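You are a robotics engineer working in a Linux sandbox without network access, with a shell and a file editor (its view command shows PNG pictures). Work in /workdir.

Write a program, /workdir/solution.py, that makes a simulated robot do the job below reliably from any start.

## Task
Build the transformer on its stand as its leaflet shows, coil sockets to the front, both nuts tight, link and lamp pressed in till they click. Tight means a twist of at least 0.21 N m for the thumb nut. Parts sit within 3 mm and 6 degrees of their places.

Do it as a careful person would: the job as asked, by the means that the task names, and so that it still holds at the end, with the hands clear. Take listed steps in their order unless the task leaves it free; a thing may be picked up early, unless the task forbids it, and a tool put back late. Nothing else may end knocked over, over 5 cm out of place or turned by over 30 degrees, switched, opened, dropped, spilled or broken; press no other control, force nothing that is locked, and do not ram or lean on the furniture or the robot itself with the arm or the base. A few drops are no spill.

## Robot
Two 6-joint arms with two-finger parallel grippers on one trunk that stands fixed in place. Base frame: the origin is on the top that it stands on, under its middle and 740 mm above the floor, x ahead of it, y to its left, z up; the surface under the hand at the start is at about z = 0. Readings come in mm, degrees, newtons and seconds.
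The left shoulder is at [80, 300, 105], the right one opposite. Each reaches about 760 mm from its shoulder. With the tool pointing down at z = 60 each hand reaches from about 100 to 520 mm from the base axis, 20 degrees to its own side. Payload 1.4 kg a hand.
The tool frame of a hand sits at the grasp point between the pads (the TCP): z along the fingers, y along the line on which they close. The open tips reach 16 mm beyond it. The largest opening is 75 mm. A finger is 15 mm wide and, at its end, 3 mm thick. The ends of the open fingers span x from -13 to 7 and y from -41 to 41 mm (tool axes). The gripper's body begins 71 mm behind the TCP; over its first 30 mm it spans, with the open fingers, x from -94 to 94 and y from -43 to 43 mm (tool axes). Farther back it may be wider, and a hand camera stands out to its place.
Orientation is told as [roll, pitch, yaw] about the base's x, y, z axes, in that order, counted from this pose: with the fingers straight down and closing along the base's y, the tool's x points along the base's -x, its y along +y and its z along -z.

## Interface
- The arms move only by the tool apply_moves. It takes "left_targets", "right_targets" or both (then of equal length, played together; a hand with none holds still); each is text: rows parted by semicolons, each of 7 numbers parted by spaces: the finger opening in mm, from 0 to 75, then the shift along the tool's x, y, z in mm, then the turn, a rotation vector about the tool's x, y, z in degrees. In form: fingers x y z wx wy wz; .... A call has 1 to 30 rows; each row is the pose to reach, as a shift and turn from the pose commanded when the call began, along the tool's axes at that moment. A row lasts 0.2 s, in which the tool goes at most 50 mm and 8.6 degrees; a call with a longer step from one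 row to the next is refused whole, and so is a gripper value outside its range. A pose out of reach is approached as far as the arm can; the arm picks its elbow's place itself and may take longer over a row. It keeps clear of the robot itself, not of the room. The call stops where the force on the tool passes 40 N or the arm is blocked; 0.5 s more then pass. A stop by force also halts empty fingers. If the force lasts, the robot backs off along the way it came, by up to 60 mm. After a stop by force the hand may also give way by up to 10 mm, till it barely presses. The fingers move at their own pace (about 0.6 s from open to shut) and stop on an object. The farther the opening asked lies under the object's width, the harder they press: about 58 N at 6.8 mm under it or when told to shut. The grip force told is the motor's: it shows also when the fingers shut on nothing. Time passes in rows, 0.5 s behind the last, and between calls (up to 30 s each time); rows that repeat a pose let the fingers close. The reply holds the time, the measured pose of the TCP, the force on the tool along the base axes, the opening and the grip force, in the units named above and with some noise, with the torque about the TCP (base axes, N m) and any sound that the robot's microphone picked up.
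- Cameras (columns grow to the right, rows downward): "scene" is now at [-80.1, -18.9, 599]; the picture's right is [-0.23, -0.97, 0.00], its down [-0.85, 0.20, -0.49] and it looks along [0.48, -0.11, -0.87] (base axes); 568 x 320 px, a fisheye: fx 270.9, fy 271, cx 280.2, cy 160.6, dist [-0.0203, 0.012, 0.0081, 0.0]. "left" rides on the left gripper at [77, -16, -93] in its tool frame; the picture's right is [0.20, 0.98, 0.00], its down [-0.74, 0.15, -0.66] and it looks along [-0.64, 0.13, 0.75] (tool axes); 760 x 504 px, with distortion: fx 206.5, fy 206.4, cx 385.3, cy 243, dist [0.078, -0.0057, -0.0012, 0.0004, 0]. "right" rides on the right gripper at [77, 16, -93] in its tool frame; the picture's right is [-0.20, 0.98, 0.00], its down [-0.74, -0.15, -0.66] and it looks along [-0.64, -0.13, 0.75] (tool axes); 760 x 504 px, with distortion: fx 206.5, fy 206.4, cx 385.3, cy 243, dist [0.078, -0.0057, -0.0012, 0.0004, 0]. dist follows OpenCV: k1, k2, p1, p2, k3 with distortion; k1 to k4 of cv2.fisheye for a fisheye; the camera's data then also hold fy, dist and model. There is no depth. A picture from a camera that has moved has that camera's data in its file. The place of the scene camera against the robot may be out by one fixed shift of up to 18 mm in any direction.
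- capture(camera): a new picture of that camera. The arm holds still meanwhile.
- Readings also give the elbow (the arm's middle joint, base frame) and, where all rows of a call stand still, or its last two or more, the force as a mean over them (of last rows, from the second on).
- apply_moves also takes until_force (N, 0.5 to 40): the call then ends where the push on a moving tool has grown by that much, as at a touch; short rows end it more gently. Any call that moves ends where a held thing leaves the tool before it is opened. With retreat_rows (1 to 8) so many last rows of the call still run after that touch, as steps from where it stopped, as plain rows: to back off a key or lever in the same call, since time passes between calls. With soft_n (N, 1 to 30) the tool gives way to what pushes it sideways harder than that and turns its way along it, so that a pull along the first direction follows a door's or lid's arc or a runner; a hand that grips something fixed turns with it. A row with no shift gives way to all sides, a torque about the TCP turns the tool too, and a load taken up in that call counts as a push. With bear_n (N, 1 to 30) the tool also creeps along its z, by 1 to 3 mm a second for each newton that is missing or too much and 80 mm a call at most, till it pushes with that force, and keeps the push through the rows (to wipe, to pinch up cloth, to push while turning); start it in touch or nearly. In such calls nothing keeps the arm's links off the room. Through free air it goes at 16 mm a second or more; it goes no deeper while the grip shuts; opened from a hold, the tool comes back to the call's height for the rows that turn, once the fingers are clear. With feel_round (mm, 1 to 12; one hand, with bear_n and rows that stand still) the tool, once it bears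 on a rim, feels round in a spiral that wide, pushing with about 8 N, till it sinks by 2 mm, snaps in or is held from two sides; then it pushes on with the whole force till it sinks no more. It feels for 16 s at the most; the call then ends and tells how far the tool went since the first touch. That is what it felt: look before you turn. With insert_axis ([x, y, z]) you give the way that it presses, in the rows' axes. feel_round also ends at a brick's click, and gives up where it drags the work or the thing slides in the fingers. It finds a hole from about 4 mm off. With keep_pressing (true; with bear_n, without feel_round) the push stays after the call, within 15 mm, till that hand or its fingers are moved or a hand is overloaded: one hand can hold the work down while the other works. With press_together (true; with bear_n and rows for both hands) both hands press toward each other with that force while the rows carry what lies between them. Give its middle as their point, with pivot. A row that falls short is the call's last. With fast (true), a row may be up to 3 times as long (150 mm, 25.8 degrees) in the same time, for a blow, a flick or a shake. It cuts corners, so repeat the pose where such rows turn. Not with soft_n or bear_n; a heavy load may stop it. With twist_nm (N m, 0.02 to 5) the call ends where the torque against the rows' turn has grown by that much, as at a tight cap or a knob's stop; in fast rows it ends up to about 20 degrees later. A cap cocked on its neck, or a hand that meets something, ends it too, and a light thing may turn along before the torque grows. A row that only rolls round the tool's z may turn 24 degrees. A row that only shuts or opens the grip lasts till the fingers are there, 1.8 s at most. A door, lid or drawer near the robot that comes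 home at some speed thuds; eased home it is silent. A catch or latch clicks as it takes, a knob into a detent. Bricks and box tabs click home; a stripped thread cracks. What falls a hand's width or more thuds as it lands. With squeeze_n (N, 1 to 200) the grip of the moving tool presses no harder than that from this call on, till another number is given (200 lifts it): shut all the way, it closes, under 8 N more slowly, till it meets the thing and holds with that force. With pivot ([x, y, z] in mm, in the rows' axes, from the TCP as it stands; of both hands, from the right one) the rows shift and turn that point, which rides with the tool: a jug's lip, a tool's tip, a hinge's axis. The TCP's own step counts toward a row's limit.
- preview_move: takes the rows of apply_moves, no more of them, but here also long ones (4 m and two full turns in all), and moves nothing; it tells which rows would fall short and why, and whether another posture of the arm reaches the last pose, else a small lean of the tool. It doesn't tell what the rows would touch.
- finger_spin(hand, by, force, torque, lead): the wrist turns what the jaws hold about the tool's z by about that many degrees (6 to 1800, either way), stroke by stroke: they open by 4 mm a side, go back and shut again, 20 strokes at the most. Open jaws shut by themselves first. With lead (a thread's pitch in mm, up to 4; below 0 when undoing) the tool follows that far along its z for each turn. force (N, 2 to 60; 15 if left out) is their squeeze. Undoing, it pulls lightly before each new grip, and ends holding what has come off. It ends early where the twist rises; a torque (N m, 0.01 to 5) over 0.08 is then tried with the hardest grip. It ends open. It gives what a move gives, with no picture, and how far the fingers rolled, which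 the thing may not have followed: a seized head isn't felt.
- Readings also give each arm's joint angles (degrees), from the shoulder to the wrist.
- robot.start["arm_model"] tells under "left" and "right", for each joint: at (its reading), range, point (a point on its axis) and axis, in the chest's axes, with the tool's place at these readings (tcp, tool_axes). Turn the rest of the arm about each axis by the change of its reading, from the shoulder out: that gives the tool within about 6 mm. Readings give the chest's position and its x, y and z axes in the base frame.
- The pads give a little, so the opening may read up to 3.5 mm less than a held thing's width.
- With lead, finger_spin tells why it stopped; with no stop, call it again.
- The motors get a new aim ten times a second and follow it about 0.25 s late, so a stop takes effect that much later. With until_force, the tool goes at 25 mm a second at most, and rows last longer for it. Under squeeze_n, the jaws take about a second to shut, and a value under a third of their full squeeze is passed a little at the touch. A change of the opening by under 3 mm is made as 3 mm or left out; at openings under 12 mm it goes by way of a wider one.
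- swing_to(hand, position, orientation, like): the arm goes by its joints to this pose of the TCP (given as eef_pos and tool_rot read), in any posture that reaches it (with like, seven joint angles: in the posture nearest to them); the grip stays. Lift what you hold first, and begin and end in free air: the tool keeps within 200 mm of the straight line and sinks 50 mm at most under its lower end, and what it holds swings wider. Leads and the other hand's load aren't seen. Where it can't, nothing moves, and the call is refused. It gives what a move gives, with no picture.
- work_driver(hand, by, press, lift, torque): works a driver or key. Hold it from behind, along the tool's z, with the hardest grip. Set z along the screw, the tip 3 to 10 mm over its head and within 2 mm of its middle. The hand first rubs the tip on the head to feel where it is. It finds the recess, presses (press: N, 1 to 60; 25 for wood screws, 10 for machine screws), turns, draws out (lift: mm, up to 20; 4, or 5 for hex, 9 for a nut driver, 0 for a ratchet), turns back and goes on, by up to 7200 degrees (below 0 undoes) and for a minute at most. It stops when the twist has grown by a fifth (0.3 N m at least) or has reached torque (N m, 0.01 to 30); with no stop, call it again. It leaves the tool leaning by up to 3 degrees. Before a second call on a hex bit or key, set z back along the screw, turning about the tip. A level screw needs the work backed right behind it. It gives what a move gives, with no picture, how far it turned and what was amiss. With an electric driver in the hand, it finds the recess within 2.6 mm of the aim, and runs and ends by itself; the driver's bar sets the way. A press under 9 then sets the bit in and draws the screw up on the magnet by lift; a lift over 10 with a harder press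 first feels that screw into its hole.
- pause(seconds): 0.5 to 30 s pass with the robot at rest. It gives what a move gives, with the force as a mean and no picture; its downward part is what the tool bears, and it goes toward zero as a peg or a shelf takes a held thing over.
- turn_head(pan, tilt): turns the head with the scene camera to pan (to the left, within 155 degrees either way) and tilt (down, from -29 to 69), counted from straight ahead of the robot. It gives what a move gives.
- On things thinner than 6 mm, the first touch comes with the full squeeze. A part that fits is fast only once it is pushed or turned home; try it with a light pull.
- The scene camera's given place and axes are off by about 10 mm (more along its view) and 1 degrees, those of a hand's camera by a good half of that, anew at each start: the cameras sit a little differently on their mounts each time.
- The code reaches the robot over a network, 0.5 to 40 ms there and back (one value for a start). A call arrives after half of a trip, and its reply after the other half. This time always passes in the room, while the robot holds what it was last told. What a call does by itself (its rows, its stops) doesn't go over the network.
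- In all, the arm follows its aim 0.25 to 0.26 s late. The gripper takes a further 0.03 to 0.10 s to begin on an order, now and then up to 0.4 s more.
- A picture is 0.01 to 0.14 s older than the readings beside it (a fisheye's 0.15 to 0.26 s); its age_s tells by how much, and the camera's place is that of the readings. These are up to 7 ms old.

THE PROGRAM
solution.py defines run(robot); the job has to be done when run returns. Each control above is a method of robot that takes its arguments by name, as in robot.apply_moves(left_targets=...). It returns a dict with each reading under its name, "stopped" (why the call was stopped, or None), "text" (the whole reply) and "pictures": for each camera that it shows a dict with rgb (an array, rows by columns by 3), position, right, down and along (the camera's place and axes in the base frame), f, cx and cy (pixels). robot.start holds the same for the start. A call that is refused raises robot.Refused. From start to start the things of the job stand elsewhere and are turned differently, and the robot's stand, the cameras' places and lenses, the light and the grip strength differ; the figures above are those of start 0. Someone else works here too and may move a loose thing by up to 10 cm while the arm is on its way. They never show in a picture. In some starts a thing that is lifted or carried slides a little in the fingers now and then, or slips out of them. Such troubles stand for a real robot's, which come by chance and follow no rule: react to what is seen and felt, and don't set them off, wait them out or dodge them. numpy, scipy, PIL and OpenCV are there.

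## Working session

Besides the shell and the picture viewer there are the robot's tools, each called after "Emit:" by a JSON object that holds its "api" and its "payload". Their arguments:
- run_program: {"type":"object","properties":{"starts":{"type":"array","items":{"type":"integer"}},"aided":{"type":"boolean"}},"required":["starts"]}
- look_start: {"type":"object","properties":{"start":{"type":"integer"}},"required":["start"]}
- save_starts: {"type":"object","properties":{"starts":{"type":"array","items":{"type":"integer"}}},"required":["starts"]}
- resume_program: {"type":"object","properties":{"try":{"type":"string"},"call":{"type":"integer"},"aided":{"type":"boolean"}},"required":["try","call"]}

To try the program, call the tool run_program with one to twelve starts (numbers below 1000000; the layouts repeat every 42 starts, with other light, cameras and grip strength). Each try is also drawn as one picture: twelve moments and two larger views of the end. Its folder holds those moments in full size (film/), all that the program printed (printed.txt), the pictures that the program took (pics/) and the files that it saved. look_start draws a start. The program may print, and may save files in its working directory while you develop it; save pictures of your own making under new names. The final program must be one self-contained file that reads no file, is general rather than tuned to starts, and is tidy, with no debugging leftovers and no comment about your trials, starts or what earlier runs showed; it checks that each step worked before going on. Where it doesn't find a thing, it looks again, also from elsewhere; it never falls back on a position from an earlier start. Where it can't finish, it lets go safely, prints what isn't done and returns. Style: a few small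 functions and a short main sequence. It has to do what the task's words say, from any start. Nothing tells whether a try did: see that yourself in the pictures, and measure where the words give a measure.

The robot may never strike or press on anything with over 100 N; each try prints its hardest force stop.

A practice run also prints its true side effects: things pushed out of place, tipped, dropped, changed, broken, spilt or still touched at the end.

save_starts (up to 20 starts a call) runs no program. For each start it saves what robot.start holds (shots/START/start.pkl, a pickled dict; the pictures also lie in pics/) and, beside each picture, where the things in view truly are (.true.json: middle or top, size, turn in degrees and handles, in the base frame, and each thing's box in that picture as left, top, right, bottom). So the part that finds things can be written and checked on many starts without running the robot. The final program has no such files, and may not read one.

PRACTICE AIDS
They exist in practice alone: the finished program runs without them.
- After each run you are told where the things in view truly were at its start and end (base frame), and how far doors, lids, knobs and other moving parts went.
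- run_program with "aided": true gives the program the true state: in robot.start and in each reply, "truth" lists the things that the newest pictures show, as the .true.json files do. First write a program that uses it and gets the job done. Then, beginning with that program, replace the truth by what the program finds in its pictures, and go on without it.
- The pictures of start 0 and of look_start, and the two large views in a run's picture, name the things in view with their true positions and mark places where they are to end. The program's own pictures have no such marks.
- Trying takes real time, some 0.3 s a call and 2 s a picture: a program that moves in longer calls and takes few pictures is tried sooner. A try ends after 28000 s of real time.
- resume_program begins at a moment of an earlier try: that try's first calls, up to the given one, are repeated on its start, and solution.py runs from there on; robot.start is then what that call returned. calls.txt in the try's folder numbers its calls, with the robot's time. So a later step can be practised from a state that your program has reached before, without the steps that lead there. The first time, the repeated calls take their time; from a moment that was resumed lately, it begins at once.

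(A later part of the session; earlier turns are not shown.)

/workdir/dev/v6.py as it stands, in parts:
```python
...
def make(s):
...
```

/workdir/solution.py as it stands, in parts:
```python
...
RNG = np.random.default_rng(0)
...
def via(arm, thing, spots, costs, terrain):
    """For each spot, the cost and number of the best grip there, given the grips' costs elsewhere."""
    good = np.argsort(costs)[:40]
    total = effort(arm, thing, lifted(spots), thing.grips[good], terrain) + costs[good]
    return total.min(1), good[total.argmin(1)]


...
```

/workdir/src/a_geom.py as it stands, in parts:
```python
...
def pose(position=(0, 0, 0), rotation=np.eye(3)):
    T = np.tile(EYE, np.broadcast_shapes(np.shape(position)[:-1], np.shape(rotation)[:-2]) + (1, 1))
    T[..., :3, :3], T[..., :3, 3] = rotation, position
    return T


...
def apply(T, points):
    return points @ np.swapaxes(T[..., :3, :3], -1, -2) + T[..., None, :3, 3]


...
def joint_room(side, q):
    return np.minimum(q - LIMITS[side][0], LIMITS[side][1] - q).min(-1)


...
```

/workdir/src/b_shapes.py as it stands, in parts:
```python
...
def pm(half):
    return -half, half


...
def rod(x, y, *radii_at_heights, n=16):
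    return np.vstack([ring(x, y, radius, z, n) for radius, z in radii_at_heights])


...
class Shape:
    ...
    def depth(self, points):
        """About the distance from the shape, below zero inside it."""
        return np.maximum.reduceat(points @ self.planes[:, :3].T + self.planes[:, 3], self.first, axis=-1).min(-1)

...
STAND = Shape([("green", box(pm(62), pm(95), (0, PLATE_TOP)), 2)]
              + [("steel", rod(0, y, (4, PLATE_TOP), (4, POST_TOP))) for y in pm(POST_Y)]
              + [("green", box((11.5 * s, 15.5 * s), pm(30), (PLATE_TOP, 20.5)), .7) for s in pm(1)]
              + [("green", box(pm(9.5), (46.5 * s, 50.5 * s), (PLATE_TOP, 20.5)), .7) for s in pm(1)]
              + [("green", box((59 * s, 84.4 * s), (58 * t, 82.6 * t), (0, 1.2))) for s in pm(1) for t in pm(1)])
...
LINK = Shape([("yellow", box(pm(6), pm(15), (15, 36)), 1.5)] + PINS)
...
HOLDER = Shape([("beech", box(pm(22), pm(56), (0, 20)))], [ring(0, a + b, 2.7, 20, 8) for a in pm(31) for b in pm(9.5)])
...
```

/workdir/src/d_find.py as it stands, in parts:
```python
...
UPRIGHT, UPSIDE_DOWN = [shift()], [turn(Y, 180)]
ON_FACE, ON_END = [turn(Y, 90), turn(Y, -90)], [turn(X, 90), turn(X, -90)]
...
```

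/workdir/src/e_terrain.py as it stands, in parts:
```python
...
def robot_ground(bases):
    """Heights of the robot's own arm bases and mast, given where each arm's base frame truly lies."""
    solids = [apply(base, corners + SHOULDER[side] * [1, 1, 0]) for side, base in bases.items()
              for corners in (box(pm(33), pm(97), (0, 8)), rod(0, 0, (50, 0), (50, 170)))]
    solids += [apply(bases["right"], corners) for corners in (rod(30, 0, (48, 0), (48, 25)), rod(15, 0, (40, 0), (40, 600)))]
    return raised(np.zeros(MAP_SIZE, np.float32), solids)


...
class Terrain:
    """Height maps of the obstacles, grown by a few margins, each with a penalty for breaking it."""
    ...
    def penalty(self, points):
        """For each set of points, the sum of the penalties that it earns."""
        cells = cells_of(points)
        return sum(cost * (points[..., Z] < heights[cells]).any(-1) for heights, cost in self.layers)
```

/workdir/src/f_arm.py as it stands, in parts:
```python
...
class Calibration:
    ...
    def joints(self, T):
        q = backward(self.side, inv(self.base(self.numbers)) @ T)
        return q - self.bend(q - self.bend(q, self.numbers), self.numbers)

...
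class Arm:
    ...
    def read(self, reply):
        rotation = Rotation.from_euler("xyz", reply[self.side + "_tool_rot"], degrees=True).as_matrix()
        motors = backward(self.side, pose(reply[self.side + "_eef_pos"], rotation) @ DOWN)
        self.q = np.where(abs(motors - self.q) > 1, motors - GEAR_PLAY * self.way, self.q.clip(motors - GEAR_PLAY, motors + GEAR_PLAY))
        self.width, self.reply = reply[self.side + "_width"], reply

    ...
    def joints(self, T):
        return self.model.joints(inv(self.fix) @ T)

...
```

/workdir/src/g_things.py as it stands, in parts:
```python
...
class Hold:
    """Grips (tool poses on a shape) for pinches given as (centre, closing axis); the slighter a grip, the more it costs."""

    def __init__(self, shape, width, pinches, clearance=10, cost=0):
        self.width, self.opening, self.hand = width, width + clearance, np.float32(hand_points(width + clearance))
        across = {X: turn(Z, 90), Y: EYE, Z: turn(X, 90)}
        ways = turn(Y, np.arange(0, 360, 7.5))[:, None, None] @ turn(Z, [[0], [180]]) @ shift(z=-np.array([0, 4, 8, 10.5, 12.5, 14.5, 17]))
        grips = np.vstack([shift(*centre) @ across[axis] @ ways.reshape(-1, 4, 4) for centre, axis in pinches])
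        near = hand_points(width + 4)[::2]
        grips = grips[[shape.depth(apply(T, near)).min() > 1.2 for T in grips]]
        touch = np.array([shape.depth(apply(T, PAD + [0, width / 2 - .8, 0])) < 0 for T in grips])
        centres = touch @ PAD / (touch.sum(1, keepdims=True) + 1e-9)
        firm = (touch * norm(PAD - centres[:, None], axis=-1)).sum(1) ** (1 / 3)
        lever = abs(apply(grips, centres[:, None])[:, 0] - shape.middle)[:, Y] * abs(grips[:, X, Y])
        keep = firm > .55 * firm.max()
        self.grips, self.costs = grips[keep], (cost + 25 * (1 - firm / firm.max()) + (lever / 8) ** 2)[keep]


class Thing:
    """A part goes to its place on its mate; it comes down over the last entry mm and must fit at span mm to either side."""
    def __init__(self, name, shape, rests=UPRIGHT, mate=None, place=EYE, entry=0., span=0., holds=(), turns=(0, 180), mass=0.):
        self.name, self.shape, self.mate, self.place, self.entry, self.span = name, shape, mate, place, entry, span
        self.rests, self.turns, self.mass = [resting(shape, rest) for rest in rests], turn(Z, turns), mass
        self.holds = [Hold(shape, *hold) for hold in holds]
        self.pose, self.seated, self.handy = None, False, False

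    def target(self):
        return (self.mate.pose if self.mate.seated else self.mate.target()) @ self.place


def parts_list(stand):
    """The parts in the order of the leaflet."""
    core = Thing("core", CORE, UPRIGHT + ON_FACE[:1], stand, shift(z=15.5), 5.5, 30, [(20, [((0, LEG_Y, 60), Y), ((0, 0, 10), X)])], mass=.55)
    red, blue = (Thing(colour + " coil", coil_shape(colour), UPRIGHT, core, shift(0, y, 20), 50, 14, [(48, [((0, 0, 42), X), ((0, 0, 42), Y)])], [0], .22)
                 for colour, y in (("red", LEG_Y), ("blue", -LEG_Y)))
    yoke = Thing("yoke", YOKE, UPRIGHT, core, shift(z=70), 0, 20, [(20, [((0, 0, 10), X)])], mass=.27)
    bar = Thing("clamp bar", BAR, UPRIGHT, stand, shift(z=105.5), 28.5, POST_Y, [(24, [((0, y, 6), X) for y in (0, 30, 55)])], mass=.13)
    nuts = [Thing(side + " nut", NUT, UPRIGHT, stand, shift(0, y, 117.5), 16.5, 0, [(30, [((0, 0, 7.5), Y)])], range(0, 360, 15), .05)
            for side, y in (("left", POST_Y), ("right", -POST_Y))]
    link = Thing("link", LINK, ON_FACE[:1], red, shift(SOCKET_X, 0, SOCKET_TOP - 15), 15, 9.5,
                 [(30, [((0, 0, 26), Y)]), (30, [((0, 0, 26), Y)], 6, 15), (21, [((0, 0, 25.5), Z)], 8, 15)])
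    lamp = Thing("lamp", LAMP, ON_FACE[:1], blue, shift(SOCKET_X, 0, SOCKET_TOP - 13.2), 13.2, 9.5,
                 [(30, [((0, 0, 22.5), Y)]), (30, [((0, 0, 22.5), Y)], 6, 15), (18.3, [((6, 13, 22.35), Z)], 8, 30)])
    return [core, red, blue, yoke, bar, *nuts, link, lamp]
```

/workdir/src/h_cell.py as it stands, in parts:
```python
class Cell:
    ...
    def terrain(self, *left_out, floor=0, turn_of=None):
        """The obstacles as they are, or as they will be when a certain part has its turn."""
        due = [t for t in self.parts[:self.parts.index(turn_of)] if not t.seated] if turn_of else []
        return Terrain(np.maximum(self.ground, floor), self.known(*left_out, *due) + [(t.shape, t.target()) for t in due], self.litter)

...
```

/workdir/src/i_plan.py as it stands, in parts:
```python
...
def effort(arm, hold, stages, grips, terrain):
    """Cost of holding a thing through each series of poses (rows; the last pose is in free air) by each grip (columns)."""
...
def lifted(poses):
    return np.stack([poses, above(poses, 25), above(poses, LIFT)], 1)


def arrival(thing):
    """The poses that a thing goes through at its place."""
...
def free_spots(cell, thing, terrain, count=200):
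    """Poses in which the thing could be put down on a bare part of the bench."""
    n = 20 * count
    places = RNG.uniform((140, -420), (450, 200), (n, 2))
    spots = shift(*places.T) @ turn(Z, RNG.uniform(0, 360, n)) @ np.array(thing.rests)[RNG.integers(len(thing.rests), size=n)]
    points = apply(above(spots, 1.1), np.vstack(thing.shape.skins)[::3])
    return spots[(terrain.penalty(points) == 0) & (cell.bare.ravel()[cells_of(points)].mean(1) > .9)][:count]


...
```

```bash
cd /workdir/dev; cat > w3.py <<'E'
from v6 import *
c=make(0)
for t in c.parts: print(t.name,[len(h.grips) for h in t.holds])
for t in c.parts[:4]: t.pose=t.target(); t.seated=True
t=c.parts[4]; ter=c.terrain(t); h=t.holds[0]
spots=free_spots(c,t,ter); print(len(spots), spots[:5,:3,3])
for arm in c.arms.values():
    put=effort(arm,h,arrival(t),h.grips,ter).min(0)+h.costs
    k=np.argsort(put)[:6]; print(arm.side,np.isfinite(put).sum(),put[k],h.grips[k,:3,3],h.grips[k,:3,2])
    v=via(arm,h,spots,put,ter)[0]; print(np.sort(v)[:10],np.isfinite(v).sum(), spots[v.argmin(),:3,3])
    pick=effort(arm,h,lifted(t.pose@t.turns),h.grips,ter).min(0)+h.costs
    k=np.argsort(pick)[:4]; print(np.isfinite(pick).sum(),pick[k],h.grips[k,:3,3],h.grips[k,:3,2])
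    v=via(arm,h,spots,pick,ter)[0]; print(np.sort(v)[:10],np.isfinite(v).sum())
E
python w3.py
```

```text
core [883]
red coil [809]
blue coil [809]
yoke [612]
clamp bar [1415]
left nut [672]
right nut [672]
link [672, 672, 22]
lamp [672, 672, 65]
200 [[ 392.11  145.91    0.  ]
 [ 405.8  -399.18    0.  ]
 [ 290.61  131.48    0.  ]
 [ 261.4   131.97    0.  ]
 [ 166.04   96.24    0.  ]]
right 401 [19.21 19.21 19.23 19.23 19.41 19.41] [[0. 0. 6.]
 [0. 0. 6.]
 [0. 0. 6.]
 [0. 0. 6.]
 [0. 0. 6.]
 [0. 0. 6.]] [[-0.   -0.71 -0.71]
 [ 0.    0.71 -0.71]
 [ 0.    0.61 -0.79]
 [-0.   -0.61 -0.79]
 [ 0.    0.5  -0.87]
 [-0.   -0.5  -0.87]]
[inf inf inf inf inf inf inf inf inf inf] 0 [392.11 145.91   0.  ]
0 [inf inf inf inf] [[ 0.   0.   6. ]
 [ 0.   0.   2. ]
 [ 0.   0.  -2. ]
 [ 0.   0.  -4.5]] [[0. 0. 1.]
 [0. 0. 1.]
 [0. 0. 1.]
 [0. 0. 1.]]
[inf inf inf inf inf inf inf inf inf inf] 0
left 177 [18.99 18.99 19.04 19.04 19.48 19.48] [[0. 0. 6.]
 [0. 0. 6.]
 [0. 0. 6.]
 [0. 0. 6.]
 [0. 0. 6.]
 [0. 0. 6.]] [[-0.   -0.61 -0.79]
 [ 0.    0.61 -0.79]
 [-0.   -0.71 -0.71]
 [ 0.    0.71 -0.71]
 [-0.   -0.5  -0.87]
 [ 0.    0.5  -0.87]]
[inf inf inf inf inf inf inf inf inf inf] 0 [392.11 145.91   0.  ]
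9 [30.31 31.15 33.81 37.16] [[-0.   24.45 19.4 ]
 [-0.   22.75 18.56]
 [-0.   21.5  20.72]
 [-0.   -3.24 18.07]] [[ 0.    0.38 -0.92]
 [ 0.    0.5  -0.87]
 [ 0.    0.5  -0.87]
 [ 0.    0.26 -0.97]]
[31.54 31.67 31.68 31.82 31.93 31.97 32.07 32.09 32.09 32.33] 110
```

```bash
cd /workdir; python - <<'E'
p='src/g_things.py'; s=open(p).read()
s=s.replace("def __init__(self, shape, width, pinches, clearance=10, cost=0):","def __init__(self, shape, rests, width, pinches, clearance=10, cost=0):")
s=s.replace("        keep = firm > .55 * firm.max()\n","""        clear = np.any([apply(rest @ grips, near[::2])[..., Z].min(1) > .8 for rest in rests], 0)
        keep = clear & (firm > .5 * firm.max())
""")
s=s.replace("[Hold(shape, *hold) for hold in holds]","[Hold(shape, [rest @ T for rest in self.rests for T in self.turns[:2]], *hold) for hold in holds]")
s=s.replace("(18.3, [((6, 13, 22.35), Z)], 8, 30)","(18.3, [((6, y, 22.35), Z) for y in pm(13)], 8, 30)")
s=s.replace('Thing("link", LINK, ON_FACE[:1]','Thing("link", LINK, ON_FACE[:1] + UPRIGHT')
open(p,'w').write(s)
E
cat > dev/w3.py <<'E'
from v6 import *
for s,n in ((4,8),(15,8),(18,8),(35,8),(33,7)):
    c=make(s); t=c.parts[n]
    if s==4: print([[len(h.grips) for h in t.holds] for t in c.parts])
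    for name,ter in (('empty',Terrain(c.ground,[(STAND,c.stand.pose),(HOLDER,c.holder.pose)],c.litter)),('turn',c.terrain(t,turn_of=t))):
        for arm in c.arms.values():
            out=[]
            for h in t.holds:
                for lean in LEANS:
                    st=lifted(t.pose@t.turns); G=h.grips@lean
                    tools=st[:,None]@G[:,None]
                    reach=(joint_room(arm.side,arm.model.joints(tools)).min(-1)>2)&(tools[:,:,0,2,2]<-.15)
                    free=(ter.penalty(apply(tools[:,:,:2],h.hand)).max(-1)<1000)&(tools[:,:,0,2,2]<-.15)
                    out.append(f'{reach.sum()}/{free.sum()}/{(reach&free).sum()}')
            print(s,name,arm.side,out)
E
cd dev; python w3.py
```

```text
[[368], [415], [415], [98], [66], [76], [76], [300, 300, 22], [176, 176, 91]]
4 empty right ['60/0/0', '60/0/0', '60/0/0', '60/0/0', '60/0/0', '60/0/0', '87/47/45', '79/45/37', '70/44/37']
4 empty left ['0/0/0', '0/0/0', '0/0/0', '0/0/0', '0/0/0', '0/0/0', '0/47/0', '0/45/0', '0/44/0']
4 turn right ['60/0/0', '60/0/0', '60/0/0', '60/0/0', '60/0/0', '60/0/0', '87/47/45', '79/45/37', '70/44/37']
4 turn left ['0/0/0', '0/0/0', '0/0/0', '0/0/0', '0/0/0', '0/0/0', '0/47/0', '0/45/0', '0/44/0']
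15 empty right ['104/0/0', '82/0/0', '120/0/0', '104/0/0', '82/0/0', '120/0/0', '41/31/18', '42/28/18', '37/31/16']
15 empty left ['28/0/0', '36/0/0', '22/0/0', '28/0/0', '36/0/0', '22/0/0', '27/31/10', '15/28/3', '40/31/13']
15 turn right ['104/0/0', '82/0/0', '120/0/0', '104/0/0', '82/0/0', '120/0/0', '41/2/0', '42/0/0', '37/3/0']
15 turn left ['28/0/0', '36/0/0', '22/0/0', '28/0/0', '36/0/0', '22/0/0', '27/2/0', '15/0/0', '40/3/0']
18 empty right ['64/0/0', '64/0/0', '62/0/0', '64/0/0', '64/0/0', '62/0/0', '84/5/5', '74/1/1', '84/0/0']
18 empty left ['0/0/0', '0/0/0', '0/0/0', '0/0/0', '0/0/0', '0/0/0', '2/5/0', '4/1/0', '0/0/0']
18 turn right ['64/0/0', '64/0/0', '62/0/0', '64/0/0', '64/0/0', '62/0/0', '84/1/1', '74/1/1', '84/0/0']
18 turn left ['0/0/0', '0/0/0', '0/0/0', '0/0/0', '0/0/0', '0/0/0', '2/1/0', '4/1/0', '0/0/0']
35 empty right ['68/0/0', '72/0/0', '64/0/0', '68/0/0', '72/0/0', '64/0/0', '60/1/1', '57/3/3', '64/8/8']
35 empty left ['30/0/0', '4/0/0', '26/0/0', '30/0/0', '4/0/0', '26/0/0', '18/1/0', '23/3/0', '15/8/0']
35 turn right ['68/0/0', '72/0/0', '64/0/0', '68/0/0', '72/0/0', '64/0/0', '60/0/0', '57/0/0', '64/3/3']
35 turn left ['30/0/0', '4/0/0', '26/0/0', '30/0/0', '4/0/0', '26/0/0', '18/0/0', '23/0/0', '15/3/0']
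33 empty right ['156/0/0', '136/0/0', '170/0/0', '156/0/0', '136/0/0', '170/0/0', '10/10/0', '10/8/0', '10/8/0']
33 empty left ['74/0/0', '74/0/0', '74/0/0', '74/0/0', '74/0/0', '74/0/0', '0/10/0', '0/8/0', '0/8/0']
33 turn right ['156/0/0', '136/0/0', '170/0/0', '156/0/0', '136/0/0', '170/0/0', '10/10/0', '10/8/0', '10/8/0']
33 turn left ['74/0/0', '74/0/0', '74/0/0', '74/0/0', '74/0/0', '74/0/0', '0/10/0', '0/8/0', '0/8/0']
```

```bash
cd /workdir; python - <<'E'
p='src/g_things.py'; s=open(p).read()
s=s.replace("(21, [((0, 0, 25.5), Z)], 8, 15)","(21, [((x, y, 25.5), Z) for x in (0, 5) for y in (-2.5, 0, 2.5)], 8, 15)")
s=s.replace("(18.3, [((6, y, 22.35), Z) for y in pm(13)], 8, 30)","(18.3, [((6, y, 22.35), Z) for y in (-13, -10, 10, 13)], 8, 15)")
s=s.replace("shape.depth(apply(T, near)).min() > 1.2","shape.depth(apply(T, near)).min() > .9")
open(p,'w').write(s)
E
cd dev; export OMP_NUM_THREADS=1 OPENBLAS_NUM_THREADS=1; timeout 550 python v6.py 33 0 1 2 3 4 8 15 16 > o1.txt 2>&1 & timeout 550 python v6.py 18 21 23 35 13 20 27 28 39 > o2.txt 2>&1; wait; cat o1.txt o2.txt
```

```text
33 blue coil 36rL; link FAIL; lamp 76rR 87
0 lamp 77rR 17
1 lamp 59rLR 9
2  9
3 link 81rh2LR 13
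4 lamp FAIL 93
8 link 54rh2R 15
15 lamp FAIL 111
16 clamp bar 70lR; lamp 60rL 21
18 lamp FAIL 108
21 link 57rh2R 18
23 red coil 47lL 13
35 lamp FAIL 94
13  15
20  20
27 lamp 53lL 14
28  14
39  23
```

```bash
cd /workdir; python - <<'E'
p='src/i_plan.py'; s=open(p).read()
s=s.replace("""np.array(thing.rests)[RNG.integers(len(thing.rests), size=n)]
""","""RNG.choice(thing.rests, n) @ RNG.choice(thing.turns, n)
""")
open(p,'w').write(s)
E
cd dev; cat > w4.py <<'E'
from v6 import *
c=make(33); t=c.parts[7]; h=t.holds[2]; arm=c.arms['right']; ter=c.terrain(t,turn_of=t)
print(t.pose, c.holder.pose[:3,3], len(h.grips))
tools=(t.pose@t.turns)[:,None]@h.grips; tools=tools.reshape(-1,4,4); tools=tools[tools[:,2,2]<-.15]
pen=ter.penalty(apply(tools,h.hand)); q=arm.model.joints(tools)
for T,p,qq in list(zip(tools,pen,q))[::6]: print(T[:3,3],T[:3,2],T[:3,0],p,qq.round())
E
python w4.py | head -40;  export OMP_NUM_THREADS=1 OPENBLAS_NUM_THREADS=1; timeout 450 python v6.py 4 15 > o1.txt 2>&1 & timeout 450 python v6.py 18 35 > o2.txt 2>&1; wait; cat o1.txt o2.txt
```

```text
[[  -0.     -1.     -0.09  224.57]
 [   0.     -0.09    1.   -269.93]
 [  -1.      0.      0.      6.  ]
 [   0.      0.      0.      1.  ]] [ 260. -247.    0.] 168
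[ 214.53 -245.21   19.49] [ 0.61  0.05 -0.79] [-0.79 -0.07 -0.61] 1040 [ 29. -54. 162.  36.  14.  19.]
[ 226.72 -244.15   20.38] [-0.13 -0.01 -0.99] [ 0.99  0.09 -0.13] 40 [  20.  -21.  144.   63.   -2. -165.]
[ 216.82 -245.01   19.4 ] [ 0.38  0.03 -0.92] [-0.92 -0.08 -0.38] 1040 [ 22. -34. 152.  39.   6.  15.]
[ 222.35 -244.53   23.  ] [ 0.  0. -1.] [-1.   -0.09 -0.  ] 1040 [ 16.  -8. 135.  52.  -0.  11.]
[ 216.12 -245.07   20.01] [ 0.26  0.02 -0.97] [-0.96 -0.08 -0.26] 1040 [ 19. -25. 147.  43.   4.  14.]
[ 221.74 -244.58   20.38] [-0.13 -0.01 -0.99] [ 0.99  0.09 -0.13] 10 [  21.  -22.  145.   64.   -2. -164.]
[ 226.34 -244.18   21.71] [-0.38 -0.03 -0.92] [ 0.92  0.08 -0.38] 40 [  17.   -5.  134.   73.   -5. -169.]
[ 218.23 -244.89   18.39] [ 0.13  0.01 -0.99] [-0.99 -0.09 -0.13] 1040 [ 18. -16. 142.  46.   2.  12.]
[ 224.24 -244.36   22.42] [-0.26 -0.02 -0.97] [-0.96 -0.08  0.26] 1040 [ 14.   8. 125.  62.  -2.   9.]
[ 228.32 -244.01   20.72] [-0.5  -0.04 -0.87] [ 0.86  0.08 -0.5 ] 1040 [  16.    3.  128.   78.   -5. -171.]
[ 218.61 -244.86   20.01] [ 0.26  0.02 -0.97] [-0.96 -0.08 -0.26] 1040 [ 19. -25. 147.  43.   4.  14.]
[ 224.23 -244.36   20.38] [-0.13 -0.01 -0.99] [ 0.99  0.09 -0.13] 10 [  21.  -21.  145.   63.   -2. -164.]
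[ 218.36 -244.88   21.71] [ 0.38  0.03 -0.92] [-0.92 -0.08 -0.38] 1040 [ 21. -34. 152.  39.   6.  15.]
[ 229.22 -243.93   22.42] [-0.26 -0.02 -0.97] [ 0.96  0.08 -0.26] 1040 [  18.  -12.  138.   68.   -3. -167.]
[ 213.63 -245.29   21.83] [ 0.5   0.04 -0.87] [-0.86 -0.08 -0.5 ] 1040 [ 25. -44. 157.  38.  10.  18.]
[ 218.49 -244.87   21.41] [ 0.13  0.01 -0.99] [0.99 0.09 0.13] 1040 [  28.  -40.  156.   57.    3. -157.]
[ 223.08 -244.46   23.07] [-0.26 -0.02 -0.97] [-0.96 -0.08  0.26] 1040 [ 14.   7. 125.  62.  -2.   9.]
[ 225.09 -244.29   20.09] [-0.5  -0.04 -0.87] [ 0.86  0.08 -0.5 ] 40 [  16.    2.  129.   78.   -5. -171.]
[ 228.15 -244.02   17.39] [-0.79 -0.07 -0.61] [ 0.61  0.05 -0.79] 1060 [  13.   25.  113.   94.   -7. -175.]
[ 213.54 -245.3    19.84] [ 0.7   0.06 -0.71] [-0.7  -0.06 -0.71] 1040 [ 35. -64. 167.  36.  21.  22.]
[ 217.58 -244.95   22.55] [ 0.38  0.03 -0.92] [-0.92 -0.08 -0.38] 1040 [ 21. -34. 152.  40.   6.  15.]
[ 222.35 -244.53   21.5 ] [ 0.  0. -1.] [1.   0.09 0.  ] 10 [  24.  -30.  150.   60.    0. -161.]
[ 225.05 -244.29   21.14] [-0.26 -0.02 -0.97] [ 0.96  0.08 -0.26] 40 [  19.  -13.  139.   68.   -4. -167.]
[ 226.33 -244.18   17.93] [-0.5  -0.04 -0.87] [ 0.86  0.08 -0.5 ] 1040 [  16.    3.  129.   78.   -5. -171.]
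[ 231.15 -243.76   19.84] [-0.7  -0.06 -0.71] [ 0.7   0.06 -0.71] 1040 [  14.   18.  117.   89.   -6. -174.]
[ 217.44 -244.96   18.42] [ 0.7   0.06 -0.71] [-0.7  -0.06 -0.71] 1040 [ 34. -63. 167.  34.  20.  21.]
[ 220.07 -244.73   22.55] [ 0.38  0.03 -0.92] [-0.92 -0.08 -0.38] 1040 [ 21. -33. 151.  39.   6.  15.]
[ 226.2  -244.19   21.41] [-0.13 -0.01 -0.99] [ 0.99  0.09 -0.13] 40 [  20.  -21.  144.   63.   -2. -165.]
4 lamp 42rh2R 20
15 EARLY0 lamp FAIL>41rh2R 16
18 EARLY0 lamp 131rh2LR>94rh2R 17
35 EARLY0 lamp 111rh2LR>87rh2LR 15
```

```bash
cd /workdir; python - <<'E'
p='src/g_things.py'; s=open(p).read()
s=s.replace("[((x, y, 25.5), Z) for x in (0, 5) for y in (-2.5, 0, 2.5)]","[((5, y, 25.5), Z) for y in (-10, -4, -2, 0, 2, 4, 10)]")
s=s.replace("firm > .5 * firm.max()","firm > .42 * firm.max()")
open(p,'w').write(s)
p='src/e_terrain.py'; s=open(p).read()
s=s.replace("rod(0, 0, (50, 0), (50, 170))","rod(0, 0, (44, 0), (44, 170))")
open(p,'w').write(s)
E
cd dev; export OMP_NUM_THREADS=1 OPENBLAS_NUM_THREADS=1; timeout 450 python v6.py 33 3 21 > o1.txt 2>&1 & timeout 450 python v6.py 18 35 1 > o2.txt 2>&1; wait; cat o1.txt o2.txt
```

```text
33 blue coil 36rL; link 95rh2R; lamp 50rh2R 72
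3 link 75rh2LR 16
21 link 63rh2R 14
18 lamp 97rh2R 84
35 lamp 90rh2LR 27
1 lamp 42rh2R 14
```

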